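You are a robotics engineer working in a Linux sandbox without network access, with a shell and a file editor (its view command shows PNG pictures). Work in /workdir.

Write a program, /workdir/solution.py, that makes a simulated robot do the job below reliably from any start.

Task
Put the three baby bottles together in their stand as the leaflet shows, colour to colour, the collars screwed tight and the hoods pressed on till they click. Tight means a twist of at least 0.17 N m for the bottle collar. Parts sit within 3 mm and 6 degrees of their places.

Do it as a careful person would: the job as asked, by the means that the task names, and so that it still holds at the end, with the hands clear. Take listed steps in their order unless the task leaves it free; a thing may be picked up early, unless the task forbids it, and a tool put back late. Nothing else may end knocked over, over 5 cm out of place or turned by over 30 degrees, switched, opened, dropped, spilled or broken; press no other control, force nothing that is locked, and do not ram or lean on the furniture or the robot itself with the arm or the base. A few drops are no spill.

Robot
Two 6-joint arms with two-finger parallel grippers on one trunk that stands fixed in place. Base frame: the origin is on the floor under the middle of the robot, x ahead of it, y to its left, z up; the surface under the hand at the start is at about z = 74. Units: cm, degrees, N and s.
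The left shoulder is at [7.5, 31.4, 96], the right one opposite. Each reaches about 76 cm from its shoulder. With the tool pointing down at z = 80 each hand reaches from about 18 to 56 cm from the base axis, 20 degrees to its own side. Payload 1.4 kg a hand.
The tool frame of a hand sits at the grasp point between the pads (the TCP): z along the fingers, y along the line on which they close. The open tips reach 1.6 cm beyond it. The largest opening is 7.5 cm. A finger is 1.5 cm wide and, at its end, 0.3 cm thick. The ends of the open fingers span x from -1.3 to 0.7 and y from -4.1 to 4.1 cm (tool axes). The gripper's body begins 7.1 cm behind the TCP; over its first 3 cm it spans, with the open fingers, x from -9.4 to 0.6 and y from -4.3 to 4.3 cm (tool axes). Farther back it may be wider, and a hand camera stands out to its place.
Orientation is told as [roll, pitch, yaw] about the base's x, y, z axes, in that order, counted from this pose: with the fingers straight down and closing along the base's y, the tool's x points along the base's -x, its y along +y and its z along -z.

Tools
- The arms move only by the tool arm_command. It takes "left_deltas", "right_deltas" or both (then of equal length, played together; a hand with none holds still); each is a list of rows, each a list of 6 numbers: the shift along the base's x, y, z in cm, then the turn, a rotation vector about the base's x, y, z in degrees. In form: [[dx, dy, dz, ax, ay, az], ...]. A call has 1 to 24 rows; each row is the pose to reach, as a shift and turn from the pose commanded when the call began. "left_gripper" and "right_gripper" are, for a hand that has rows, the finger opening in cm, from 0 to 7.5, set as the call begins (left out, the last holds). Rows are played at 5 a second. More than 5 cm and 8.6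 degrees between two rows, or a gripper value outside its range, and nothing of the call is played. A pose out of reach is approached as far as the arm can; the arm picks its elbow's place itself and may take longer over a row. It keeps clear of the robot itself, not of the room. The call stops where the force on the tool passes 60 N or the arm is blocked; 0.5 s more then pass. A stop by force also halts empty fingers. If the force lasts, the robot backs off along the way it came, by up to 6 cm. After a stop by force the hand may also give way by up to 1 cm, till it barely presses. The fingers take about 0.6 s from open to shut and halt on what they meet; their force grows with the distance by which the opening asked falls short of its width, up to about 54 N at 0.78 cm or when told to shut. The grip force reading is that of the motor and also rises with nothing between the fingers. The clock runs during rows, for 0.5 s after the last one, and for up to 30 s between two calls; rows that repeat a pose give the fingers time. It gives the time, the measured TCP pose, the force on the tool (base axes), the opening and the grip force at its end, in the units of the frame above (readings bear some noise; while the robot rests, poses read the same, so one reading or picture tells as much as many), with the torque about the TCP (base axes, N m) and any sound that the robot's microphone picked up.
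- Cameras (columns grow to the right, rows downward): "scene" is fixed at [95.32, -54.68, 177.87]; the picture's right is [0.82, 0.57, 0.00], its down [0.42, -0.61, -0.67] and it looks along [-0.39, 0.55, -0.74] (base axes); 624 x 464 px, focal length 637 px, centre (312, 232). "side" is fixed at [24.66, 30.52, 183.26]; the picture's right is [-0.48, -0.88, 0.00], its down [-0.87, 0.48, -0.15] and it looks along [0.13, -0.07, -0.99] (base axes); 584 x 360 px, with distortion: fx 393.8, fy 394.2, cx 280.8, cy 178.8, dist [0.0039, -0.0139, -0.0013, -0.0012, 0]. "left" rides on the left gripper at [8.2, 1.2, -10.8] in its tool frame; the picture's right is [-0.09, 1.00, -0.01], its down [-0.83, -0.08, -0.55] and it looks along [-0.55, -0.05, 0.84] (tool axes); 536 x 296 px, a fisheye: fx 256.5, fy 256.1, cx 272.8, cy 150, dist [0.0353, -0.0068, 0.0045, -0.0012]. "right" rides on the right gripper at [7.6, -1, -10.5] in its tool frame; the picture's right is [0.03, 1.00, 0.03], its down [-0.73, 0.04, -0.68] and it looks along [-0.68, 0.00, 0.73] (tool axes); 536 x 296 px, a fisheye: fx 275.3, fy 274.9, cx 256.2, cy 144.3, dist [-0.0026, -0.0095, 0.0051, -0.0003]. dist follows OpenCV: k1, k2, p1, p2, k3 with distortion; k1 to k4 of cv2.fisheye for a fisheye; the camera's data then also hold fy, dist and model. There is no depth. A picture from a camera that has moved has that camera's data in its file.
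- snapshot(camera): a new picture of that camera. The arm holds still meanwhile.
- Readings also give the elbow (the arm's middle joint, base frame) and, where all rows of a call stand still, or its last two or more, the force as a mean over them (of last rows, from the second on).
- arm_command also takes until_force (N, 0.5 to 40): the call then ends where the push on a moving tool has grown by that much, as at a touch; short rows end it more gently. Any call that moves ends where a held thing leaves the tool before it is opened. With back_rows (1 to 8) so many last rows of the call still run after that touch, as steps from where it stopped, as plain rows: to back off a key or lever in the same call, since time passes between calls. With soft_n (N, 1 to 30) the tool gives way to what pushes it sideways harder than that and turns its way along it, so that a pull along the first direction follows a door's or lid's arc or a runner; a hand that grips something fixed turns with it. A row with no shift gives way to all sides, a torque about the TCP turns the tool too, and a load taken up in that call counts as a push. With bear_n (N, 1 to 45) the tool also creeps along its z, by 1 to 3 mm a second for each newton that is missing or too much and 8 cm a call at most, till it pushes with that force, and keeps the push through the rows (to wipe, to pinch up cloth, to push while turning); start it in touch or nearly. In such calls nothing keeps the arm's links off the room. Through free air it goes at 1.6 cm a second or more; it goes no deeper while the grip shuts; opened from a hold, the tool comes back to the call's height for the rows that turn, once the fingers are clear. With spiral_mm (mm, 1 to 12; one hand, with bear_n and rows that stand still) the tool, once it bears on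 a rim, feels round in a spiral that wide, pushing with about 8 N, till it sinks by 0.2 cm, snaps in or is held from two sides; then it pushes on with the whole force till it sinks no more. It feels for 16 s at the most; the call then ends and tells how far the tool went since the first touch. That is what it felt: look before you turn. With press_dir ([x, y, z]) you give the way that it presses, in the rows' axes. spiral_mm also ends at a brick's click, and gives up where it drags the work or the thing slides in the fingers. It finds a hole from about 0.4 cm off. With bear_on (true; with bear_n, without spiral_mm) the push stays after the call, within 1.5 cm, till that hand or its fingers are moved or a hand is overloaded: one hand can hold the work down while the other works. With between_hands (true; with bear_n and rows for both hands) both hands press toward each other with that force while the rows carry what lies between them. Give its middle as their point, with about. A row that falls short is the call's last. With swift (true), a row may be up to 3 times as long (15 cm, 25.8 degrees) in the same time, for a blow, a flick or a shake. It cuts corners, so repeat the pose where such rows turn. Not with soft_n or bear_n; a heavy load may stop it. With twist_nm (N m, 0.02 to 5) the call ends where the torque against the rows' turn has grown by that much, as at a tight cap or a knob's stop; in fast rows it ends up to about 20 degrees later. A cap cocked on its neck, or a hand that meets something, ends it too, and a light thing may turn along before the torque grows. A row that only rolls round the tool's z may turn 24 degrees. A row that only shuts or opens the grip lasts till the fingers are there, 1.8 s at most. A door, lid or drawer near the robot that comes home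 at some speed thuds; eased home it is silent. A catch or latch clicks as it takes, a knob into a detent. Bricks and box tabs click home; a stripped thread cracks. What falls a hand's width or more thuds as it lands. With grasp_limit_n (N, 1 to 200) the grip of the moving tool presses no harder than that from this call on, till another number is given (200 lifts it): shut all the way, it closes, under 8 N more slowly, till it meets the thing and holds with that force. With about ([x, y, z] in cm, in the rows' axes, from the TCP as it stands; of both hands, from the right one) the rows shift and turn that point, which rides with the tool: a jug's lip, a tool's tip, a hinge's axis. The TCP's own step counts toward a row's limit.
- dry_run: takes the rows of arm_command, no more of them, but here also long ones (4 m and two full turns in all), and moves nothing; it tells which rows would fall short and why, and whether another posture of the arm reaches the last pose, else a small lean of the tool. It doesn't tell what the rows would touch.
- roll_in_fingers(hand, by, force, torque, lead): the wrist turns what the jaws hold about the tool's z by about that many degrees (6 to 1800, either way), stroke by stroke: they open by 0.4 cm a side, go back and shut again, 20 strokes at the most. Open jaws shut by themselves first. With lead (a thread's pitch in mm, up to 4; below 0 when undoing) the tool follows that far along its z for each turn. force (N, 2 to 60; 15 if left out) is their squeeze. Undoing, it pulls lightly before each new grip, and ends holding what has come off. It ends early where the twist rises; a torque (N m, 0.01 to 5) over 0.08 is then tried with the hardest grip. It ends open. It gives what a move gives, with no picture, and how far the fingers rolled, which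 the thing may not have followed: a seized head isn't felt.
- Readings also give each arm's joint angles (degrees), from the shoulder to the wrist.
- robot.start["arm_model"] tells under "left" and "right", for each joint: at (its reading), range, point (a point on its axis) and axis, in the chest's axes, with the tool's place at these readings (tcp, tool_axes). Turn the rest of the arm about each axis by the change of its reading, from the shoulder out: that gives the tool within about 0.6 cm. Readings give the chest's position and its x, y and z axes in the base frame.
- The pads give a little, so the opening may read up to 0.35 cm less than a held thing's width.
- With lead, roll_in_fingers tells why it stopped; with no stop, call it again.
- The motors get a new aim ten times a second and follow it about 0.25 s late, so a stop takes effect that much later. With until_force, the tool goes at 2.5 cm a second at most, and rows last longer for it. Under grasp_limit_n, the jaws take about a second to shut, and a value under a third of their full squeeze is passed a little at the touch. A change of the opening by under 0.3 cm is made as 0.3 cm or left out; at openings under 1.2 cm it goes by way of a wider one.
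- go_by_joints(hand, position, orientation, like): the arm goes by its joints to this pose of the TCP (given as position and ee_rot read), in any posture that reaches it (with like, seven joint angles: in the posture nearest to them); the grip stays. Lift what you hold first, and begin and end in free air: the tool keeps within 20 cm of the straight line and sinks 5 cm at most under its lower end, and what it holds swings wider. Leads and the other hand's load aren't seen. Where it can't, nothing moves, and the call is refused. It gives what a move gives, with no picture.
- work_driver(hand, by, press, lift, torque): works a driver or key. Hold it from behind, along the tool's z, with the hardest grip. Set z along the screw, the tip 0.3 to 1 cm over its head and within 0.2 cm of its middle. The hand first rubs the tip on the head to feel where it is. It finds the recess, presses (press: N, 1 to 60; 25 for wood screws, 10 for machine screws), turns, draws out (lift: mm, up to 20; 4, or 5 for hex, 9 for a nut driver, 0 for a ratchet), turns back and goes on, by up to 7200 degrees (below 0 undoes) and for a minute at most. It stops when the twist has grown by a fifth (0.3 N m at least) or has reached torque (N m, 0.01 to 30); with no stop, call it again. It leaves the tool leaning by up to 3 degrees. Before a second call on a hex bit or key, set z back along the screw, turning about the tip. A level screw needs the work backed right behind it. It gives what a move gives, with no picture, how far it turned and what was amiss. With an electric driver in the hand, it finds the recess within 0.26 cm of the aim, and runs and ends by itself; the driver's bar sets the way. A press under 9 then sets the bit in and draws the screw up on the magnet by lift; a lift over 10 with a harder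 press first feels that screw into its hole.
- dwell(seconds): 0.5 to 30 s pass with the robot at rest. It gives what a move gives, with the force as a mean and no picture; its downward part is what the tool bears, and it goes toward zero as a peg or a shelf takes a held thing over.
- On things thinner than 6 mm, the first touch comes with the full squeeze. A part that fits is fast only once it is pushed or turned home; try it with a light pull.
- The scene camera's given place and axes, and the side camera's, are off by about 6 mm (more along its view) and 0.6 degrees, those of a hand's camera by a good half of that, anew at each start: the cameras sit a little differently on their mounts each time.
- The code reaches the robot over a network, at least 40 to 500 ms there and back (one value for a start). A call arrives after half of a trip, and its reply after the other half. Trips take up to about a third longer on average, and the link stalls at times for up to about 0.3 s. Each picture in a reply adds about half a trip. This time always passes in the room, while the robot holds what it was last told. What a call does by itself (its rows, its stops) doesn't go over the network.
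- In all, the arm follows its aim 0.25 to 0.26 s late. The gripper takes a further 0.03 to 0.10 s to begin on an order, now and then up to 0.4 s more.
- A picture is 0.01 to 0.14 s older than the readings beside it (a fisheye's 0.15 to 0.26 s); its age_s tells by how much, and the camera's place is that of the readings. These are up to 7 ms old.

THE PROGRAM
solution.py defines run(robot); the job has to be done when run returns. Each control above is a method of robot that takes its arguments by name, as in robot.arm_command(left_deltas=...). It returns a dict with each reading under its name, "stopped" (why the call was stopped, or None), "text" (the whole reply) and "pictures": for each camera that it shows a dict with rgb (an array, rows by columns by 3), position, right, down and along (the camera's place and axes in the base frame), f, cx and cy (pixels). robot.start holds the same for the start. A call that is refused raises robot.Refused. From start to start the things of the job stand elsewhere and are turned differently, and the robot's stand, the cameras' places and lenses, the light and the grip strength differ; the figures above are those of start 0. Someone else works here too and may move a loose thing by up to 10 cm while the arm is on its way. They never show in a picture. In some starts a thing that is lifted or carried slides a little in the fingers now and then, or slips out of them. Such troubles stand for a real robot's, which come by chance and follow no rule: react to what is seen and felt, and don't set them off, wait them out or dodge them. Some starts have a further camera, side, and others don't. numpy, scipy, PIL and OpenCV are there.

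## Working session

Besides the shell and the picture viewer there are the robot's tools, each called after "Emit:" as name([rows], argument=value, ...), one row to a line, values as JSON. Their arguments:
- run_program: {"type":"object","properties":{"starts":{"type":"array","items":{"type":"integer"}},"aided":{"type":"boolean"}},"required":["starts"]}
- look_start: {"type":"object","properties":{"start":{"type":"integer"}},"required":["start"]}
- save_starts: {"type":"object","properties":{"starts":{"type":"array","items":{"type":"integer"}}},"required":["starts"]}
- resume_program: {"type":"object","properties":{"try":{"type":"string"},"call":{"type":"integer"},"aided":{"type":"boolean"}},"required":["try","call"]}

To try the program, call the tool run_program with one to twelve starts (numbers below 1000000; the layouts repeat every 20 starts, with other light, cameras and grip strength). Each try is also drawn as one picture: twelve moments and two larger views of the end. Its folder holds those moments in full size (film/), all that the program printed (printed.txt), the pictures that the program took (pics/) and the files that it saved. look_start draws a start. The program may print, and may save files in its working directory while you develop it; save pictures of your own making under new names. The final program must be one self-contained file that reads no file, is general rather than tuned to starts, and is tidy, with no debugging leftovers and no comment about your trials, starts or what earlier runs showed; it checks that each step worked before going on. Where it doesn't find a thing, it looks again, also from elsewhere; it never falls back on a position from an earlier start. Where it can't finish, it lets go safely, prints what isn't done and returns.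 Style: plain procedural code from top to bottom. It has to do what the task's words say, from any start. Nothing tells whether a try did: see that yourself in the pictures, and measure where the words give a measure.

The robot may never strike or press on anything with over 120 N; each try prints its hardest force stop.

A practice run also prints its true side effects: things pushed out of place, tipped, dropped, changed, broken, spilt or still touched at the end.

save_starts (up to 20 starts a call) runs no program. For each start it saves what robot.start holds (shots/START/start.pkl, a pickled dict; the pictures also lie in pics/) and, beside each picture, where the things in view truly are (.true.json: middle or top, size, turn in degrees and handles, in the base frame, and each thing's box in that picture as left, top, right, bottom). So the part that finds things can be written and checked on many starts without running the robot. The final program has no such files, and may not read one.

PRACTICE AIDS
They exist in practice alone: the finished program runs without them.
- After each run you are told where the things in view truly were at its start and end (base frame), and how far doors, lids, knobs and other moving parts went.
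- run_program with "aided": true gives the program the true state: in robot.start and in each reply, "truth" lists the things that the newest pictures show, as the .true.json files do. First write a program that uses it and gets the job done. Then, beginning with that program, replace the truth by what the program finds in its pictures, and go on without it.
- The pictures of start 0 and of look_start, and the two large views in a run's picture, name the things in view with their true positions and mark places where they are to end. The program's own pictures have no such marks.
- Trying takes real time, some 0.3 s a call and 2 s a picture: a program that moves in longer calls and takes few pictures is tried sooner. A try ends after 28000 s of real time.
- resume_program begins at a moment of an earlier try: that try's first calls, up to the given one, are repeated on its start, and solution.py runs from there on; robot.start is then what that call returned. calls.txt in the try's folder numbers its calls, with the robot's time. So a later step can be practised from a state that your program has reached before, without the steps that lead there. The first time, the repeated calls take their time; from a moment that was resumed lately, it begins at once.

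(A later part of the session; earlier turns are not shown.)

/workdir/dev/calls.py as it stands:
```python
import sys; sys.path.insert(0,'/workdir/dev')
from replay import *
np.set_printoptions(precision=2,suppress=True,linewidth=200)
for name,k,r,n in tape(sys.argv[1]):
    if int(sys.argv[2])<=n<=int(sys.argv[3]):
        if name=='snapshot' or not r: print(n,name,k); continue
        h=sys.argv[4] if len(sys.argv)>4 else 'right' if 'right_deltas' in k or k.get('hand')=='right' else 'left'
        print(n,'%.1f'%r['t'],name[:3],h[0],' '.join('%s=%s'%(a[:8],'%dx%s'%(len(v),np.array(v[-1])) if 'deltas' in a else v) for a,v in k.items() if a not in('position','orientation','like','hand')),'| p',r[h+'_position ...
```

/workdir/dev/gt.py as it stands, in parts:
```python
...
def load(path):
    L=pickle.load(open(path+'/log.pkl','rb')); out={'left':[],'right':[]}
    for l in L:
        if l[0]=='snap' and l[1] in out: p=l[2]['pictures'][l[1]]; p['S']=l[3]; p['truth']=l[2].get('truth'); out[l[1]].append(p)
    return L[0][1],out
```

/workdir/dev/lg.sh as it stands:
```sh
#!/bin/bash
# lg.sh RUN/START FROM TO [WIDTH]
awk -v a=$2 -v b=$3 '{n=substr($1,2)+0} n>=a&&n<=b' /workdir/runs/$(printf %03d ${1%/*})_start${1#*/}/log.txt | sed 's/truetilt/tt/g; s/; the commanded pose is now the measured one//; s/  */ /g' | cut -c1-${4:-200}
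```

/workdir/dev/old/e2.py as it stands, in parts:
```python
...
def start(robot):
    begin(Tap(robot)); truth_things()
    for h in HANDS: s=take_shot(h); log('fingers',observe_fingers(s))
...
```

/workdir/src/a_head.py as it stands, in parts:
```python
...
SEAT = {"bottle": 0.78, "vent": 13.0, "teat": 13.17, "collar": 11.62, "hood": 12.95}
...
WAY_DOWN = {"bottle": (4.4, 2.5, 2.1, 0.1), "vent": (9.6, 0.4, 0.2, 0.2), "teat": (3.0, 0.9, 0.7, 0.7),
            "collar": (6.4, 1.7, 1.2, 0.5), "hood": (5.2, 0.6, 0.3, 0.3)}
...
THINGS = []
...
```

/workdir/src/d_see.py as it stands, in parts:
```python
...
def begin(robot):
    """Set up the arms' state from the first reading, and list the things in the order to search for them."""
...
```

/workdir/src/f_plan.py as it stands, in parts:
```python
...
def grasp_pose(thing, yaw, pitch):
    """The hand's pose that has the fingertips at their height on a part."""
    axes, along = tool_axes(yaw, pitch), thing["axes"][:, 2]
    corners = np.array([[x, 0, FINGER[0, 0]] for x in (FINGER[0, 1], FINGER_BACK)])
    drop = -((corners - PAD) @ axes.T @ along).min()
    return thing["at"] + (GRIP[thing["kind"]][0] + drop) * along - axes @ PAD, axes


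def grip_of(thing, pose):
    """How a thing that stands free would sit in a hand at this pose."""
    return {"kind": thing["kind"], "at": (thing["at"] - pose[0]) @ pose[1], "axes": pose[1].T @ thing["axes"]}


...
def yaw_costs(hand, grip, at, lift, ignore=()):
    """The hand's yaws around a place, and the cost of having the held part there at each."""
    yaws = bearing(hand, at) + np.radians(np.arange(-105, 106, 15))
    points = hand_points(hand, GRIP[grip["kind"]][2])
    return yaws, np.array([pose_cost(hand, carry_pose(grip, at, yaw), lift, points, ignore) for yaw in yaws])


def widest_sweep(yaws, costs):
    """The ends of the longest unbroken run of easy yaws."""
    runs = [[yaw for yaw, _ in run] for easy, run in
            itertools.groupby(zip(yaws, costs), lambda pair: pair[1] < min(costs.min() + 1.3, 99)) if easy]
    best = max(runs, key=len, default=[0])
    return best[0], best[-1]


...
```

```bash
cd /workdir && export OMP_NUM_THREADS=1; bash dev/lg.sh 31/50 700 800 220 | head -70; python3 dev/calls.py 31/50 722 738; cat dev/run_dev.py; cat dev/fake.py
```

```text
[700 1233] !! arm_command ['heard: snap']
[703 1241] -> ghoo at [42.72 31.3 12.95] tilt 0.0 err [0.92 0.2 0.07] tt 0 seat [42.72 31.3 12.95] left tcp [43.01 31.27 21.03] F [0.3, -0.5, 0.3] M [0.03, 0.02, -0.03] w 6.38 g 0.2 || gbot[ 0.92 0.2 -0.02] gven[1.02 0.2
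[703 1241] fit_part hood yellow real 1911 cpu 115
[703 1241] pick left yhoo -1.02 0.38 
[705 1246] look l yhoo:98 phoo:97
[705 1246] take_hold left yhoo -1.02 0.38 
[707 1249] look l yhoo:100 phoo:100
[712 1255] settle 0.15 5 [-0.03 -0.01 0.45] [-0.06 0.07 -0.11]
[714 1258] look l yhoo:100 phoo:100 | yhoo at [ 34.99 -17.62 0.03] tilt 0.2 err [0.89 0.17 0.05] tt 0 inhand [ 0.47 -0.01 2.7 ] 21.7
[714 1258] -> yhoo at [ 34.99 -17.62 0.03] tilt 0.2 err [0.89 0.17 0.05] tt 0 inhand [ 0.47 -0.01 2.7 ] 21.7 left tcp [ 34.7 -17.15 2.71] F [2.0, -2.4, 0.6] M [0.05, 0.06, 0.0] w 4.33 g 11.2
[716 1260] look l yhoo:100 phoo:100 | yhoo at [ 34.93 -17.41 4.24] tilt 0.9 err [0.85 0.25 0.06] tt 1 inhand [ 0.46 -0. 2.69] 21.6
[716 1260] -> yhoo at [ 34.93 -17.41 4.24] tilt 0.9 err [0.85 0.25 0.06] tt 1 inhand [ 0.46 -0. 2.69] 21.6
[716 1260] lower yhoo yellow 
[718 1266] look l gcol:100 ycol:99 pcol:99 ghoo:88 yhoo:95 phoo:100 ttea:100 gbot:89 ybot:90 pbot:97 | yhoo at [40.69 23.16 17.81] tilt 0.4 err [0.81 0.15 0.03] tt 0 inhand [0.46 0. 2.67] 21.6
[719 1268] settle 0.25 1 [ 0.21 0.02 -0.34] [ 0.19 0.05 -0.33]
[721 1269] look l gcol:100 ycol:90 pcol:100 ghoo:91 yhoo:96 phoo:100 ttea:100 gbot:90 ybot:80 pbot:96 | yhoo at [40.71 23.13 14.59] tilt 0.8 err [0.78 0.23 0.11] tt 1 inhand [0.48 0. 2.66] 21.9
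[725 1275] settle 0.08 4 [0.12 0.02 0.44] [-0.03 0.05 -0.12]
[726 1275] look l gcol:100 ycol:94 pcol:100 ghoo:91 yhoo:90 phoo:95 ttea:100 gbot:94 ybot:88 pbot:99 | yhoo at [40.57 23.12 14.04] tilt 0.6 err [0.74 0.22 0.06] tt 1 inhand [0.48 0. 2.65] 22.2
[727 1277] settle 0.11 1 [ 0.18 -0.05 0.79] [ 0.08 -0.02 0.18]
[727 1277] -> yhoo at [40.46 23.15 13.42] tilt 0.5 err [0.78 0.24 0.04] tt 0 inhand [0.48 0. 2.65] 22.2 seat [40.46 23.15 12.95] left tcp [39.94 23.24 16.06] F [-3.6, 0.5, -1.1] M [-0.02, -0.01, -0.03] w 4.54 g 18.5 || y
[734 1289] check_seated yhoo yellow 
[736 1291] look l gcol:100 pcol:100 ghoo:84 yhoo:92 phoo:100 ttea:97 gbot:87 ybot:86 pbot:97
[738 1293] look l gcol:100 pcol:100 ghoo:87 yhoo:89 phoo:100 ttea:95 gbot:85 ybot:83 pbot:95
[740 1295] look l gcol:100 pcol:100 ghoo:88 yhoo:74 phoo:100 ttea:96 gbot:90 ybot:89 pbot:95
[740 1295] TROUBLE the yellow hood does not sit in its place yhoo at [40.57 23.06 13.25] tilt 0.0 err [ 2.07 -0.34 0.27] tt 24
[740 1295] NOTE Trying again: the yellow hood does not sit in its place.
[742 1299] fit_part hood yellow real 1985 cpu 117
[742 1299] pick left yhoo -0.20 0.17 
[744 1302] look l gcol:100 ycol:94 pcol:100 ghoo:97 yhoo:?36 phoo:100 ttea:100 gbot:82 ybot:80 pbot:93
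[744 1302] take_hold left yhoo -0.20 0.17 
[746 1304] look l gcol:100 ycol:92 pcol:99 ghoo:89 yhoo:?43 phoo:100 ttea:100 gbot:88 ybot:89 pbot:96
[748 1307] look l gcol:100 pcol:100 ghoo:90 yhoo:45 phoo:100 ttea:96 gbot:90 ybot:78 pbot:96 | yhoo at [40.36 23.04 12.96] tilt 0.8 err [ 1.93 -0.16 -0.02] tt 24 inhand [ 0.6 -0.08 3.06] 9.3
[748 1307] SLID True 0.45->0.70 [-0.02 -0.02 0.86] -6.5 yhoo at [40.52 22.98 12.12] tilt 7.3 err [ 1.82 -0.15 -0.88] tt 24 inhand [ 0.59 -0.1 3.92] 2.8
[748 1307] -> yhoo at [40.52 22.98 12.12] tilt 7.3 err [ 1.82 -0.15 -0.88] tt 24 inhand [ 0.59 -0.1 3.92] 2.8 left tcp [40.44 23.09 16.08] F [-1.0, 1.1, 1.4] M [-0.01, 0.04, 0.01] w 4.38 g 13.5
[750 1310] look l gcol:100 ycol:99 pcol:100 ghoo:94 yhoo:52 phoo:100 ttea:98 gbot:78 ybot:82 pbot:92 | yhoo at [40.53 23. 16.67] tilt 7.4 err [ 1.83 -0.12 -0.83] tt 24 inhand [ 0.58 -0.11 3.92] 2.1
[750 1310] SLID True 0.52->0.76 [-0.31 -0.07 -0.06] -7.5 yhoo at [40.81 22.88 16.78] tilt 14.9 err [ 1.81 -0.13 -0.78] tt 24 inhand [ 0.27 -0.18 3.86] -5.4
[750 1310] -> yhoo at [40.81 22.88 16.78] tilt 14.9 err [ 1.81 -0.13 -0.78] tt 24 inhand [ 0.27 -0.18 3.86] -5.4
[750 1310] lower yhoo yellow 
[752 1313] look l ycol:100 pcol:100 ghoo:100 yhoo:77 ttea:100 pbot:93 | yhoo at [40.49 23.21 18.14] tilt 0.7 err [ 1.27 -0.37 -1.04] tt 9 inhand [ 0.32 -0.19 3.81] -5.8
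[754 1316] look l pcol:99 ghoo:100 yhoo:89 ttea:100 gbot:97 pbot:99 | yhoo at [40.33 23.27 14.36] tilt 0.8 err [ 1.2 -0.41 -1.02] tt 9 inhand [ 0.38 -0.19 3.75] -6.0
[757 1320] settle 0.08 3 [-0.15 0.09 0.22] [-0.01 0.02 0.01]
[758 1320] look l pcol:99 ghoo:100 yhoo:81 ttea:100 gbot:86 ybot:97 pbot:95 | yhoo at [40.45 23.19 14.23] tilt 1.6 err [ 1.2 -0.36 -0.86] tt 9 inhand [ 0.41 -0.2 3.68] -6.4
[760 1324] settle 0.11 2 [ 0.16 -0.06 0.96] [-0.04 0.03 0.02]
[760 1324] -> yhoo at [40.25 23.28 13.28] tilt 0.7 err [ 1.16 -0.39 -0.9 ] tt 8 inhand [ 0.41 -0.2 3.68] -6.4 seat [40.48 23.13 12.95] left tcp [40.93 22.83 16.9 ] F [-1.6, 0.4, 0.7] M [-0.04, 0.05, -0.02] w 4.36 g 11.6 
[764 1328] !! arm_command ['stopped in row 2 (left hand): the held thing left the tool']
[766 1332] TROUBLE stopped in row 2 (left hand): the held thing left the tool
[766 1332] NOTE Trying again: stopped in row 2 (left hand): the held thing left the tool.
[766 1332] NOTE Trying again: the yellow hood has slipped out.
[768 1336] fit_part hood yellow real 2046 cpu 118
[768 1336] pick left yhoo -0.20 0.17 
[770 1338] look l gcol:100 ycol:82 pcol:100 ghoo:100 yhoo:?36 phoo:100 ttea:100 gbot:83 ybot:74 pbot:92
[770 1338] take_hold left yhoo -0.20 0.17 
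[772 1341] look l gcol:100 ycol:88 pcol:100 ghoo:99 yhoo:?38 phoo:100 ttea:98 gbot:88 ybot:90 pbot:97
[774 1344] look l gcol:100 pcol:100 ghoo:92 yhoo:51 phoo:100 ttea:100 gbot:90 ybot:71 pbot:96 | yhoo at [40.27 23.09 12.94] tilt 0.7 err [ 1.94 -0.1 -0.14] tt 24 inhand [ 0.5 -0.04 3.18] 9.5
[774 1344] SLID True 0.51->0.86 [0.13 0.07 0.64] -4.0 yhoo at [40.27 23.16 12.29] tilt 4.7 err [ 1.77 -0.05 -0.8 ] tt 24 inhand [0.62 0.03 3.82] 5.5
[774 1344] -> yhoo at [40.27 23.16 12.29] tilt 4.7 err [ 1.77 -0.05 -0.8 ] tt 24 inhand [0.62 0.03 3.82] 5.5 left tcp [40.2 23.15 16.16] F [5.0, -1.1, 0.8] M [0.01, 0.03, 0.04] w 4.40 g 15.1
[776 1347] look l gcol:100 ycol:100 pcol:99 ghoo:100 yhoo:47 phoo:100 ttea:97 gbot:87 ybot:81 pbot:97 | yhoo at [40.17 23.14 16.93] tilt 4.5 err [ 1.68 -0.07 -0.76] tt 24 inhand [0.62 0.02 3.79] 5.1
[776 1347] SLID True 0.47->0.74 [-0.42 -0.14 -0.09] -10.3 yhoo at [40.54 22.93 17.09] tilt 14.7 err [ 1.65 -0.09 -0.67] tt 24 inhand [ 0.2 -0.12 3.7 ] -5.2
[776 1347] -> yhoo at [40.54 22.93 17.09] tilt 14.7 err [ 1.65 -0.09 -0.67] tt 24 inhand [ 0.2 -0.12 3.7 ] -5.2
[776 1347] lower yhoo yellow 
[778 1352] look l ycol:98 ghoo:100 yhoo:76 | yhoo at [40.65 22.93 18.29] tilt 1.4 err [ 0.94 -0.51 -0.79] tt 9 inhand [ 0.23 -0.12 3.63] -6.4
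[780 1354] look l ycol:97 ghoo:98 yhoo:83 | yhoo at [40.54 22.98 14.69] tilt 1.6 err [ 0.89 -0.37 -0.79] tt 9 inhand [ 0.28 -0.12 3.56] -6.9
[786 1362] settle 0.08 6 [-0.12 0.06 0.55] [ 0.04 -0.01 -0.01]
[787 1362] look l ycol:100 ghoo:100 yhoo:88 | yhoo at [40.71 22.91 14.21] tilt 1.6 err [ 0.88 -0.33 -0.67] tt 8 inhand [ 0.32 -0.12 3.5 ] -7.4
[789 1365] settle 0.11 2 [ 0.24 -0.11 0.95] [-0.06 0. -0.12]
[789 1365] -> yhoo at [40.41 23.02 13.14] tilt 1.4 err [ 0.86 -0.35 -0.64] tt 7 inhand [ 0.32 -0.12 3.5 ] -7.4 seat [40.49 23.13 12.95] left tcp [40.74 22.34 16.58] F [-6.8, 2.4, -1.2] M [0.02, -0.06, 0.0] w 4.39 g 15.0 
[793 1369] !! arm_command ['stopped in row 2 (left hand): the held thing left the tool']
[795 1374] TROUBLE stopped in row 2 (left hand): the held thing left the tool
[795 1374] NOTE Trying again: stopped in row 2 (left hand): the held thing left the tool.
[795 1374] NOTE Trying again: the yellow hood has slipped out.
722 1271.3 arm l left_del=1x[-0.06  0.02 -0.03  0.08 -1.08 -0.02] | p [39.1, 22.92, 91.02] F [1.7, -0.6, 1.1] M [0.07, 0.07, -0.01] w 4.54 g 18.8  
723 1272.5 arm l left_del=1x[ 0.42 -0.05  0.4   0.01 -0.44  0.05] | p [39.11, 22.93, 91.02] F [-2.3, 0.1, -2.0] M [0.02, 0.01, 0.03] w 4.54 g 18.4  
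724 1273.6 arm l left_del=1x[ 0.09 -0.02  0.09 -0.03 -0.16 -0.  ] | p [39.2, 22.94, 91.11] F [-3.9, 0.0, -3.1] M [-0.01, -0.06, 0.0] w 4.54 g 18.9  
725 1274.8 arm l left_del=1x[-0.15 -0.03  0.02  0.02 -0.03 -0.1 ] | p [39.25, 22.88, 91.17] F [-0.5, 0.8, -0.8] M [0.01, 0.02, -0.05] w 4.54 g 18.9  
726 snapshot {'camera': 'left'}
727 1276.8 arm l left_del=2x[-0.16  0.05 -1.1   0.4   1.91  0.03] | p [39.18, 22.88, 90.53] F [-3.6, 0.5, -1.1] M [-0.02, -0.01, -0.03] w 4.54 g 18.5  
728 1278.2 arm l left_del=2x[-0.85  0.28 -0.7   0.7   2.14  0.11] | p [39.07, 22.9, 90.27] F [-0.4, -0.3, 1.5] M [0.01, -0.03, -0.03] w 4.54 g 18.7  
729 1279.8 arm l left_del=3x[-1.15  0.25 -1.19  0.79  3.26  0.03] | p [39.0, 22.98, 90.14] F [1.6, -1.3, 6.0] M [-0.02, 0.03, 0.0] w 4.54 g 18.6  
730 1281.3 arm l left_del=3x[-1.42  0.37 -1.21  0.78  3.59 -0.  ] | p [38.97, 23.01, 90.07] F [2.6, -1.1, 10.9] M [-0.02, 0.03, -0.03] w 4.54 g 18.3  
731 1282.9 arm l left_del=3x[-1.39  0.32 -1.03  0.88  3.6   0.11] | p [38.92, 22.99, 89.95] F [0.8, 0.3, 17.1] M [-0.02, -0.03, 0.0] w 4.54 g 18.6  
732 1284.4 arm l left_del=3x[-1.42  0.28 -0.97  0.76  3.55 -0.11] | p [38.71, 23.03, 89.78] F [-0.7, -0.6, 19.9] M [-0.02, -0.02, -0.03] w 4.54 g 19.0  
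733 1287.3 arm l left_del=10x[  5.68  -1.24   4.42  -3.17 -14.71   0.06] | p [38.38, 23.07, 88.97] F [-2.4, 1.1, -2.1] M [-0.02, -0.04, -0.02] w 4.54 g 15.3  
734 1289.3 arm l left_del=5x[-0.22  0.05 -0.56  0.22  1.03 -0.  ] grasp_li=200 left_gri=6.4 | p [38.39, 23.11, 89.0] F [-1.5, -0.3, -0.7] M [0.0, -0.02, -0.02] w 6.43 g 0.1  
735 1291.1 arm l left_del=4x[ 0.01  0.01  6.3  -0.11 -0.24  0.1 ] | p [38.45, 23.13, 94.63] F [-1.4, 0.5, -5.0] M [-0.03, -0.16, 0.04] w 6.43 g 0.1  
736 snapshot {'camera': 'left'}
737 1293.0 arm l left_del=1x[-0.02  0.04  1.08  0.05  0.29 -0.  ] | p [38.52, 23.11, 95.81] F [-1.1, -0.3, -4.0] M [-0.08, -0.12, 0.02] w 6.43 g 0.0  
738 snapshot {'camera': 'left'}
_run,_work=run,work
def run(robot):
  g=globals(); g['print']=lambda *a:log('NOTE',*a)
  try:
    if 'STATE' in g:
        import base64,zlib; keep={k:g[k] for k in('take_shot','observe_fingers','work')}
        def first():
            g.update(keep)
            if g.get('FRESH'): return work()
            while steps_left(): fit_part(*steps_left()[0])
        g.update(begin=lambda r:restore(zlib.decompress(base64.b64decode(STATE)),robot),take_shot=lambda h:0,observe_fingers=lambda s:0,work=first); _run(robot)
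    else: _run(Tap(robot))
    log('DONE' if not steps_left() else 'NOTE unfinished','real %.0f'%(time.time()-DEV['t0']))
  except Exception: log(traceback.format_exc()[-900:])
  finally: save(); del g['print']
# kinematic stand-in: checks planning offline on a saved start (no pictures)
import sys,os,pickle,json,numpy as np
os.makedirs('/workdir/tmp/fake',exist_ok=True)
def go(s):
    os.chdir('/workdir'); ns={'__name__':'sol'}; exec(compile(open('solution.py').read(),'/workdir/solution.py','exec'),ns); Rot=ns['Rotation']
    S=pickle.load(open(f'shots/{s}/start.pkl','rb')); T=[]
    import glob
    L=[json.load(open(f))['things'] for f in glob.glob(f'shots/{s}/pics/*.true.json')]; T=[t for t in max(L,key=lambda l:sum(t['name'] in ns['KIND'] for t in l))]
    for l in L: T+=[t for t in l if not any(t.get('centre')==u.get('centre') for u in T)]
    S['truth']=T; os.chdir('tmp/fake')
    if os.path.exists('log.txt'): os.remove('log.txt')
    now={k:v for k,v in S.items() if k not in('pictures','truth')}; now['text']='t:'; now['stopped']=None
    class R:
        start=S; Refused=type('Refused',(Exception,),{})
        def arm_command(s,**k):
            now.pop('heard',None)
            for h in ('left','right'):
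                if h+'_deltas' in k:
                    rows=np.array(k[h+'_deltas']); assert len(rows)<=24; A=np.vstack([np.zeros(6),rows]); Rs=Rot.from_rotvec(A[:,3:],degrees=True)
                    assert np.linalg.norm(np.diff(A[:,:3],axis=0),axis=1).max()<5 and np.degrees((Rs[1:]*Rs[:-1].inv()).magnitude()).max()<8.6
                    now[h+'_position']=list(np.array(now[h+'_position'])+rows[-1,:3]); now[h+'_ee_rot']=list((Rs[-1]*Rot.from_euler('xyz',now[h+'_ee_rot'],degrees=True)).as_euler('xyz',degrees=True)); now['t']+=len(rows)*.2+.7
                    if h+'_gripper' in k:
                        g=k[h+'_gripper']
                        if g==0:
                            p=ns['hand_pose'](h)[0]; th=min([t for t in ns['THINGS'] if t['kind']!='stand'],key=lambda t:np.linalg.norm(ns['world_pose'](t)[0]+[0,0,ns['GRIP'][t['kind']][0]+1.6]-p)); g=ns['GRIP'][th['kind']][1]
                        now[h+'_gripper_width']=g
            now['left_moment']=[0,0,.6]
            if abs(now['left_gripper_width']-2)<.01 and ns['hand_pose']('left')[0][2]<18.5: now['heard']='snap'
            return dict(now)
        def dwell(s,**k): return dict(now)
    def _look(h,shot=None):
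        for t in ns['THINGS']:
            t['seen']=True; t['match']=1
            if t['kind']=='stand': ns['BOXES']['stand']=(t['at'],t['axes'],ns['STAND_SIZE']*[-1,-1,0],ns['STAND_SIZE'])
    def find_all():
        if ns['the_stand']()['shown']: return
        ns['survey']()
        for t in T:
            k=ns['KIND'].get(t['name'])
            if k:
                th=[x for x in ns['THINGS'] if x['kind']==k and not x['shown']][0]
                ns['put_thing'](th,np.r_[t['centre'][:2],10.05 if k=='vent' else 0],ns['about'](2,np.radians(t['yaw'])) if k=='stand' else np.eye(3),[.1]*6); th['holes']=dict(zip(ns['COLOURS'],(-8.5,0,8.5)))
        ns['find_lost']([]); _look('left')
    ns['find_all']=find_all; ns['settle']=lambda h,p,R,*a:ns['go'](h,p,R)
    ns['look']=_look; ns['take_shot']=lambda h:None; ns['observe_fingers']=lambda s:None; ns['DEAD_BAND']=ns['DEAD_BAND']*0; ns['checkpoint']=ns['save']=lambda:None
    bd=ns['bearing_down']; ns['bearing_down']=lambda h,q,f: bd(h,q,f) if now['left_gripper_width']==2 else q
    ns['run'](R()); os.rename('log.txt',f'log{s}.txt'); L=open(f'log{s}.txt').read().split('\n')
    print(s,' '.join('%s%s:%.0f'%(l.split()[3][0].upper(),l.split()[4],np.degrees(float(l.split()[6]))) for l in L if ' pick ' in l)); print('   ',[l[:90] for l in L if 'TROUBLE' in l][:3],L[-2] if 'DONE' in L[-2] or 'unfin' in L[-2] else '\n'.join(L[-9:]))
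for s in sys.argv[1:]: go(int(s))
```

```bash
cd /workdir && grep -h -B6 "heard" runs/03[01]_start*/log.txt | grep -c press_home; for d in runs/03[01]_start*; do echo -n "${d##*/}: "; grep "press_home\|heard\|fit_part hood" $d/log.txt | grep -v -- "->" | awk '{printf "%s%s ", $1, ($3=="!!"?"CLICK":$3)}'; echo; done
```

```text
38
030_start40: [681fit_part [735press_home [746CLICK [749fit_part [787press_home [798CLICK [801fit_part [828press_home [839CLICK 
030_start41: [654fit_part [687press_home [700CLICK [703fit_part [739press_home [749CLICK [752fit_part [776CLICK 
030_start42: [780fit_part [804CLICK [808fit_part [868fit_part [900press_home [911CLICK [914fit_part [958press_home [968CLICK 
030_start43: 
030_start44: [833fit_part [877press_home [890CLICK [893fit_part [918CLICK [922fit_part [952press_home [963CLICK 
030_start45: [869fit_part [920press_home [935CLICK [938fit_part [972press_home [981CLICK [984fit_part [1009CLICK 
030_start46: [768fit_part [815CLICK [819fit_part [840CLICK [844fit_part [877press_home [888CLICK 
030_start47: [433CLICK [830fit_part [860press_home [871CLICK [874fit_part [901press_home [911CLICK [914fit_part [949press_home [958CLICK 
030_start48: [659fit_part [716CLICK [720fit_part [784fit_part [808CLICK [812fit_part [845CLICK 
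030_start49: [777fit_part [816press_home [827CLICK [830fit_part [874press_home [884CLICK [887fit_part [917press_home [927CLICK 
031_start43: [693fit_part [739press_home [749CLICK [752fit_part [779CLICK [783fit_part [815press_home [825CLICK 
031_start47: [673fit_part [710press_home [720CLICK [723fit_part [754press_home [763CLICK [766fit_part [796press_home [805CLICK 
031_start50: [611fit_part [654fit_part [690press_home [700CLICK [703fit_part [742fit_part [768fit_part [836fit_part [876fit_part [916fit_part [956fit_part 
031_start51: [799fit_part [839press_home [849CLICK [852fit_part [881press_home [893CLICK [896fit_part [928press_home [940CLICK 
031_start52: [735fit_part [759CLICK [763fit_part [784CLICK [788fit_part [815CLICK 
031_start53: [722fit_part [747CLICK [751fit_part [787press_home [794CLICK [797fit_part [840CLICK 
031_start54: 
031_start55: [735fit_part [789press_home [799CLICK [802fit_part [837press_home [846CLICK [849fit_part [897fit_part [929press_home [939CLICK 
031_start56: [636fit_part [663press_home [676CLICK [679fit_part [730press_home [743CLICK [746fit_part [783press_home [794CLICK 
031_start57: [694fit_part [741press_home [751CLICK [754fit_part [778CLICK [782fit_part [810press_home [821CLICK 
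031_start58: [686fit_part [718press_home [729CLICK [732fit_part [760CLICK [764fit_part [808CLICK 
031_start59: [708fit_part [734CLICK [738fit_part [778press_home [789CLICK [792fit_part [820CLICK 
```

```bash
cd /workdir && export OMP_NUM_THREADS=1; cp -r src tmp/src_31; cat > tmp/sw.py <<'E'
import pickle,glob,json,numpy as np
ns={}; exec(''.join(open(f).read() for f in sorted(glob.glob('src/[a-y]_*.py'))),ns); globals().update(ns)
class R: start=pickle.load(open('shots/0/start.pkl','rb'))
begin(R)
for kind in ('collar','teat','hood','vent','bottle'):
  th=[t for t in THINGS if t['kind']==kind][0]
  print(kind)
  for d in range(48,62,2):
    row=[]
    for p in range(10,59,4):
        g=grip_of(th,grasp_pose(th,0,np.radians(p))); y,c=yaw_costs('left',g,np.array([6+d,30,SEAT[kind]]),WAY_DOWN[kind][0]); y0,c0=yaw_costs('left',g,np.array([6+d,30,SEAT[kind]+.4]),0)
        row.append('%d:%s'%(p,'-' if c.min()==np.inf else '%.1f/%d/%d'%(c.min(),np.degrees(np.ptp(widest_sweep(y,c)))+.5,np.degrees(np.ptp(widest_sweep(y0,c0)))+.5) if kind=='collar' else '%.1f'%c.min()))
    print(d,' '.join(row))
for s in list(range(8))+[28]+list(range(9,20)):
    for f in glob.glob(f'shots/{s}/pics/*scene.true.json'):
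        t=[t for t in json.load(open(f))['things'] if t['name']=='bottle stand'][0]; a=np.radians(t['yaw'])
        print(s,[round(float(np.linalg.norm(np.array(t['centre'][:2])+k*8.5*np.array([np.cos(a),np.sin(a)])-[6,30])),1) for k in(-1,0,1)],end='; ')
E
python3 tmp/sw.py; bash dev/lg.sh 31/54 0 140 200 | grep -B3 "stand is not" | head -20
```

```text
collar
48 10:- 14:0.8/60/120 18:0.0/90/90 22:0.0/90/90 26:0.0/90/90 30:0.0/90/90 34:0.0/90/90 38:0.0/90/90 42:0.0/60/60 46:0.0/60/60 50:0.0/60/60 54:0.0/60/60 58:0.0/60/60
50 10:- 14:- 18:1.0/30/90 22:0.0/60/90 26:0.0/90/90 30:0.0/90/90 34:0.0/90/90 38:0.0/90/90 42:0.0/60/60 46:0.0/60/60 50:0.0/60/60 54:0.0/60/60 58:0.0/60/60
52 10:- 14:- 18:- 22:1.3/30/60 26:0.0/60/90 30:0.0/60/90 34:0.0/90/90 38:0.0/90/90 42:0.0/60/60 46:0.0/60/60 50:0.0/60/60 54:0.0/60/60 58:0.0/60/60
54 10:- 14:- 18:- 22:- 26:1.4/30/60 30:0.0/30/90 34:0.0/60/90 38:0.0/90/90 42:0.0/60/60 46:0.0/60/60 50:0.0/60/60 54:0.0/60/60 58:0.0/60/60
56 10:- 14:- 18:- 22:- 26:- 30:1.6/30/60 34:0.0/30/60 38:0.0/60/90 42:0.0/60/60 46:0.0/60/60 50:0.0/60/60 54:0.0/60/60 58:0.0/60/60
58 10:- 14:- 18:- 22:- 26:- 30:- 34:1.7/0/30 38:0.0/30/60 42:0.0/60/60 46:0.0/60/60 50:0.0/60/60 54:0.0/60/60 58:0.0/60/60
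60 10:- 14:- 18:- 22:- 26:- 30:- 34:- 38:1.9/0/30 42:0.0/30/60 46:0.0/60/60 50:0.0/60/60 54:0.0/60/60 58:0.0/60/60
teat
48 10:2.9 14:0.2 18:0.0 22:0.0 26:0.0 30:0.0 34:0.0 38:0.0 42:0.0 46:0.0 50:0.0 54:0.0 58:0.0
50 10:- 14:3.8 18:0.3 22:0.0 26:0.0 30:0.0 34:0.0 38:0.0 42:0.0 46:0.0 50:0.0 54:0.0 58:0.0
52 10:- 14:- 18:4.6 22:0.4 26:0.0 30:0.0 34:0.0 38:0.0 42:0.0 46:0.0 50:0.0 54:0.0 58:0.0
54 10:- 14:- 18:- 22:- 26:0.5 30:0.0 34:0.0 38:0.0 42:0.0 46:0.0 50:0.0 54:0.0 58:0.0
56 10:- 14:- 18:- 22:- 26:- 30:0.6 34:0.0 38:0.0 42:0.0 46:0.0 50:0.0 54:0.0 58:0.0
58 10:- 14:- 18:- 22:- 26:- 30:- 34:0.7 38:0.0 42:0.0 46:0.0 50:0.0 54:0.0 58:0.0
60 10:- 14:- 18:- 22:- 26:- 30:- 34:- 38:0.8 42:0.0 46:0.0 50:0.0 54:0.0 58:0.0
hood
48 10:- 14:1.7 18:0.0 22:0.0 26:0.0 30:0.0 34:0.0 38:0.0 42:0.0 46:0.0 50:0.0 54:0.0 58:0.0
50 10:- 14:- 18:2.0 22:0.0 26:0.0 30:0.0 34:0.0 38:0.0 42:0.0 46:0.0 50:0.0 54:0.0 58:0.0
52 10:- 14:- 18:- 22:2.4 26:0.1 30:0.0 34:0.0 38:0.0 42:0.0 46:0.0 50:0.0 54:0.0 58:0.0
54 10:- 14:- 18:- 22:- 26:2.6 30:0.1 34:0.0 38:0.0 42:0.0 46:0.0 50:0.0 54:0.0 58:0.0
56 10:- 14:- 18:- 22:- 26:- 30:2.8 34:0.1 38:0.0 42:0.0 46:0.0 50:0.0 54:0.0 58:0.0
58 10:- 14:- 18:- 22:- 26:- 30:- 34:3.0 38:0.1 42:0.0 46:0.0 50:0.0 54:0.0 58:0.0
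60 10:- 14:- 18:- 22:- 26:- 30:- 34:- 38:3.2 42:0.1 46:0.0 50:0.0 54:0.0 58:0.0
vent
48 10:- 14:- 18:2.3 22:0.1 26:0.0 30:0.0 34:0.0 38:0.0 42:0.0 46:0.0 50:0.0 54:0.0 58:0.0
50 10:- 14:- 18:- 22:2.5 26:0.1 30:0.0 34:0.0 38:0.0 42:0.0 46:0.0 50:0.0 54:0.0 58:0.0
52 10:- 14:- 18:- 22:- 26:2.6 30:0.1 34:0.0 38:0.0 42:0.0 46:0.0 50:0.0 54:0.0 58:0.0
54 10:- 14:- 18:- 22:- 26:- 30:2.7 34:0.1 38:0.0 42:0.0 46:0.0 50:0.0 54:0.0 58:0.0
56 10:- 14:- 18:- 22:- 26:- 30:- 34:2.7 38:0.1 42:0.0 46:0.0 50:0.0 54:0.0 58:0.0
58 10:- 14:- 18:- 22:- 26:- 30:- 34:- 38:2.6 42:0.1 46:0.0 50:0.0 54:0.0 58:0.0
60 10:- 14:- 18:- 22:- 26:- 30:- 34:- 38:- 42:2.6 46:0.1 50:0.0 54:0.0 58:0.0
bottle
48 10:0.1 14:0.0 18:0.0 22:0.0 26:0.0 30:0.0 34:0.0 38:0.0 42:0.0 46:0.0 50:0.0 54:0.0 58:0.0
50 10:3.5 14:0.2 18:0.0 22:0.0 26:0.0 30:0.0 34:0.0 38:0.0 42:0.0 46:0.0 50:0.0 54:0.0 58:0.0
52 10:- 14:4.5 18:0.4 22:0.0 26:0.0 30:0.0 34:0.0 38:0.0 42:0.0 46:0.0 50:0.0 54:0.0 58:0.0
54 10:- 14:- 18:- 22:0.5 26:0.0 30:0.0 34:0.0 38:0.0 42:0.0 46:0.0 50:0.0 54:0.0 58:0.0
56 10:- 14:- 18:- 22:- 26:0.7 30:0.0 34:0.0 38:0.0 42:0.0 46:0.0 50:0.0 54:0.0 58:0.0
58 10:- 14:- 18:- 22:- 26:- 30:0.9 34:0.0 38:0.0 42:0.0 46:0.0 50:0.0 54:0.0 58:0.0
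60 10:- 14:- 18:- 22:- 26:- 30:- 34:1.1 38:0.0 42:0.0 46:0.0 50:0.0 54:0.0 58:0.0
0 [36.8, 37.0, 39.1]; 1 [42.1, 40.4, 40.4]; 2 [39.1, 40.5, 43.6]; 3 [36.6, 36.4, 38.1]; 4 [42.0, 39.9, 39.5]; 5 [39.0, 40.5, 43.6]; 6 [47.1, 42.6, 39.4]; 7 [44.4, 43.8, 44.8]; 28 [43.7, 43.8, 45.6]; 9 [45.5, 43.7, 43.6]; 10 [35.9, 34.4, 35.0]; 11 [42.2, 44.7, 48.6]; 12 [47.2, 42.6, 39.3]; 13 [39.8, 42.5, 46.5]; 14 [52.9, 47.2, 42.4]; 15 [41.3, 43.5, 47.0]; 16 [43.2, 41.0, 40.5]; 17 [42.8, 41.7, 42.4]; 18 [36.2, 37.4, 40.3]; 19 [41.3, 42.7, 45.8]; [51 100] -> gbot at [36.43 49.26 6.26] tilt 0.7 err [0.99 0.21 0.06] tt 1 inhand [ 3.28 -0.04 8.04] 25.6
[51 100] lower gbot green 
[53 104] look l ghoo:100 gbot:87 | gbot at [59.64 22.28 5.71] tilt 0.5 err [1.02 0.44 0.11] tt 1 inhand [ 3.31 -0.04 8.04] 25.8
[53 104] TROUBLE the stand is not where it was gbot at [59.64 22.28 5.71] tilt 0.5 err [1.02 0.44 0.11] tt 1 inhand [ 3.31 -0.04 8.04] 25.8
[53 104] NOTE Trying again: the stand is not where it was.
--
[93 163] lower gbot green 
[95 174] look l ghoo:100 gbot:54 | gbot at [59.67 22.33 6.11] tilt 0.7 err [1.2 0.25 0.11] tt 2 inhand [ 3.34 -0.03 8.08] 25.4
[95 174] refit True 0.54->0.78 [0.11 0.06 0.05] -0.5 gbot at [59.6 22.39 6.02] tilt 1.1 err [1.08 0.28 0.02] tt 2 inhand [3.45 0.03 8.13] 25.0
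[95 174] TROUBLE the stand is not where it was gbot at [59.6 22.39 6.02] tilt 1.1 err [1.08 0.28 0.02] tt 2 inhand [3.45 0.03 8.13] 25.0
[95 174] NOTE Trying again: the stand is not where it was.
```

```bash
cd /workdir && grep "TROUBLE" runs/02[5-9]_start*/log.txt runs/03*_start*/log.txt | sed 's/runs\///; s/\/log.txt//; s/  */ /g' | cut -c1-110 | awk '{k=$1; sub(/:.*/,"",k); c[k]++; if(c[k]<=3) print}' | head -70
```

```text
026_start0:[795 992] TROUBLE the pink hood does not sit in its place phoo at [43.86 20.72 12.95] tilt 0.0 err 
026_start1:[263 305] TROUBLE the tan teat does not sit in its place ttea at [44.7 19.62 13.57] tilt 0.3 err [-
026_start2:[110 130] TROUBLE the green vent is not where it was gven at [60.36 44.49 10.03] tilt 0.1 err [-0.0
026_start2:[116 139] TROUBLE the green vent is not where it was gven at [60.36 44.49 10.03] tilt 0.1 err [-0.0
026_start2:[122 148] TROUBLE the green vent is not where it was gven at [60.36 44.49 10.03] tilt 0.1 err [-0.0
027_start10:[238 288] TROUBLE stopped in row 2 (left hand): the held thing left the tool; the commanded pose i
027_start10:[252 301] TROUBLE stopped in row 1 (left hand): the held thing left the tool; the commanded pose i
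027_start10:[256 305] TROUBLE stopped in row 3 (left hand): the held thing left the tool; the commanded pose i
027_start11:[187 250] TROUBLE the pink vent is not where it was pven at [54.01 55.33 9.97] tilt 0.1 err [ 0.01
027_start11:[194 262] TROUBLE the pink vent is not where it was pven at [54.01 55.33 9.97] tilt 0.1 err [ 0.01
027_start11:[267 357] TROUBLE the left jaws do not come to rest ttea at [42.43 2.4 -0. ] tilt 0.0 err [ 0.04 -
027_start14:[302 382] TROUBLE stopped in row 3 (left hand): the held thing left the tool; the commanded pose i
027_start14:[310 398] TROUBLE the tan teat is not where it was ttea at [29.28 -5.88 3.9 ] tilt 0.0 err [ 0.08 
027_start14:[317 414] TROUBLE the tan teat is not where it was ttea at [29.28 -5.88 3.9 ] tilt 0.0 err [ 0.08 
027_start2:[253 265] TROUBLE stopped in row 4 (left hand): the held thing left the tool; the commanded pose is
027_start2:[257 268] TROUBLE stopped in row 3 (left hand): the held thing left the tool; the commanded pose is
027_start2:[261 272] TROUBLE stopped in row 5 (left hand): the held thing left the tool; the commanded pose is
027_start3:[366 446] TROUBLE the yellow collar is not where it was ycol at [ 44.23 -19.57 0.01] tilt 0.2 err [
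027_start3:[527 662] TROUBLE the pink collar is not between the jaws pcol at [39.45 12.02 13.42] tilt 0.1 err 
027_start3:[644 797] TROUBLE the pink hood does not sit in its place phoo at [39.7 12.1 13.37] tilt 1.1 err [ 
027_start4:[92 109] TROUBLE the jaws did not shut on the pink bottle pbot at [28.79 54.12 -0.01] tilt 0.1 err 
027_start6:[224 246] TROUBLE the left hand cannot reach a pose ttea at [52.92 27.73 14.27] tilt 9.2 err [-0.08
027_start6:[225 246] TROUBLE the tan teat cannot go to its place in this grip ttea at [52.92 27.73 14.26] tilt
027_start6:[226 246] TROUBLE the tan teat cannot go to its place in this grip ttea at [52.92 27.73 14.26] tilt
027_start7:[238 264] TROUBLE stopped in row 1 (left hand): the held thing left the tool; the commanded pose is
027_start7:[246 272] TROUBLE stopped in row 1 (left hand): the held thing left the tool; the commanded pose is
027_start7:[256 280] TROUBLE stopped in row 1 (left hand): the held thing left the tool; the commanded pose is
027_start9:[45 70] TROUBLE the green bottle is not in the jaws as it was gbot at [33.5 40.47 6.13] tilt 1.5 er
027_start9:[79 103] TROUBLE the green bottle does not sit in its place gbot at [50.87 22.96 0.78] tilt 0.0 err
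027_start9:[184 225] TROUBLE the green vent does not sit in its place gven at [50.92 22.94 13. ] tilt 0.0 err 
028_start12:[157 202] TROUBLE the yellow vent has slipped out yven at [46.29 20.28 13.3 ] tilt 0.0 err [-1.31 
028_start12:[305 350] TROUBLE the tan teat does not sit in its place ttea at [40.67 13.75 13.47] tilt 0.0 err 
028_start12:[314 359] TROUBLE the tan teat is not in the jaws ttea at [0.15 0. 2.45] tilt 169.9 err [-48.78 -9
028_start13:[420 518] TROUBLE the green bottle does not go down gbot at [45.53 29.63 3.26] tilt 1.2 err [-0.7 
028_start13:[682 875] TROUBLE the pink bottle does not sit in its place pbot at [48.64 13.02 0.78] tilt 0.0 er
028_start13:[760 971] TROUBLE the green hood is not where it was ghoo at [ 32.06 -20.01 0. ] tilt 0.1 err [1.1
028_start18:[385 529] TROUBLE the green collar has slipped out
028_start18:[395 545] TROUBLE the jaws did not shut on the green bottle gbot at [42.05 35.14 0.91] tilt 0.9 er
028_start18:[437 609] TROUBLE the green bottle is not where it was gbot at [41.96 35.28 0.74] tilt 0.8 err [-1
028_start26:[123 188] TROUBLE the pink bottle does not go down pbot at [42.58 14.52 2.06] tilt 0.5 err [ 0.29 
028_start26:[136 200] TROUBLE the pink bottle does not go down pbot at [42.49 14.46 2.09] tilt 0.1 err [ 0.2 -
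028_start26:[330 438] TROUBLE the tan teat is not where it was ttea at [30.92 4.05 0. ] tilt 0.0 err [-1.08 -6
028_start28:[110 188] TROUBLE the left arm fell short of a pose ybot at [24.05 33.45 -0. ] tilt 0.1 err [-0.34
028_start28:[155 256] TROUBLE the left arm fell short of a pose ybot at [23.99 33.45 -0. ] tilt 0.1 err [-0.41
028_start28:[200 325] TROUBLE the left arm fell short of a pose ybot at [23.97 33.43 -0. ] tilt 0.1 err [-0.42
029_start15:[67 115] TROUBLE the jaws did not shut on the green vent gven at [43.47 46.56 9.93] tilt 0.1 err [
030_start40:[404 512] TROUBLE the green bottle does not go down gbot at [41.99 38.37 4.74] tilt 0.5 err [-0.06
030_start42:[621 719] TROUBLE the yellow bottle does not go down ybot at [44.83 17. 4.43] tilt 0.3 err [ 0.62 
030_start42:[827 990] TROUBLE the yellow hood is not where it was yhoo at [32.73 -3.86 0. ] tilt 0.0 err [-3.2
030_start43:[371 498] TROUBLE the green bottle does not go down gbot at [43. 28.56 4.24] tilt 0.2 err [ 0.8 -0
030_start43:[386 510] TROUBLE the green bottle does not go down gbot at [43.21 28.56 4.5 ] tilt 0.2 err [ 0.68
030_start43:[413 533] TROUBLE the green bottle does not go down gbot at [43.32 28.58 4.41] tilt 0.3 err [ 0.78
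030_start44:[318 346] TROUBLE the green collar does not go down
030_start44:[337 364] TROUBLE the green collar does not go down
030_start44:[360 383] TROUBLE the green collar does not go down
030_start45:[45 86] TROUBLE the green bottle is not where it was gbot at [36.13 44.42 0. ] tilt 0.1 err [-0.17
030_start45:[220 292] TROUBLE the yellow vent is not where it was yven at [48.65 47.28 10.11] tilt 0.0 err [-0
030_start45:[671 900] TROUBLE the yellow bottle does not go down ybot at [43.53 12.23 4.29] tilt 1.0 err [ 0.1
030_start46:[326 388] TROUBLE the green collar does not go down
030_start46:[611 771] TROUBLE the pink collar is not where it was pcol at [38.92 1.9 -0. ] tilt 0.0 err [-5.28
030_start47:[347 422] TROUBLE the green collar does not go down
030_start47:[373 448] TROUBLE the green collar does not go down
030_start47:[399 473] TROUBLE the green collar does not go down
030_start48:[743 993] TROUBLE the pink hood is not where it was yhoo at [38.83 2.04 -0. ] tilt 0.0 err [-0.57 
030_start49:[298 430] TROUBLE the tan teat is not where it was ttea at [ 55.91 -14.53 0.02] tilt 0.4 err [ 5.8
031_start43:[254 318] TROUBLE the tan teat is not between the jaws ttea at [ 32.06 -18.44 0.01] tilt 0.2 err [
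031_start50:[613 1085] TROUBLE the green hood is not where it was ghoo at [51.38 -3.44 -0.02] tilt 0.4 err [-5
031_start50:[740 1295] TROUBLE the yellow hood does not sit in its place yhoo at [40.57 23.06 13.25] tilt 0.0 
031_start50:[766 1332] TROUBLE stopped in row 2 (left hand): the held thing left the tool; the commanded pose 
031_start51:[607 873] TROUBLE the pink collar is not where it was pcol at [32.35 12.2 -0.03] tilt 0.1 err [ 1.
```

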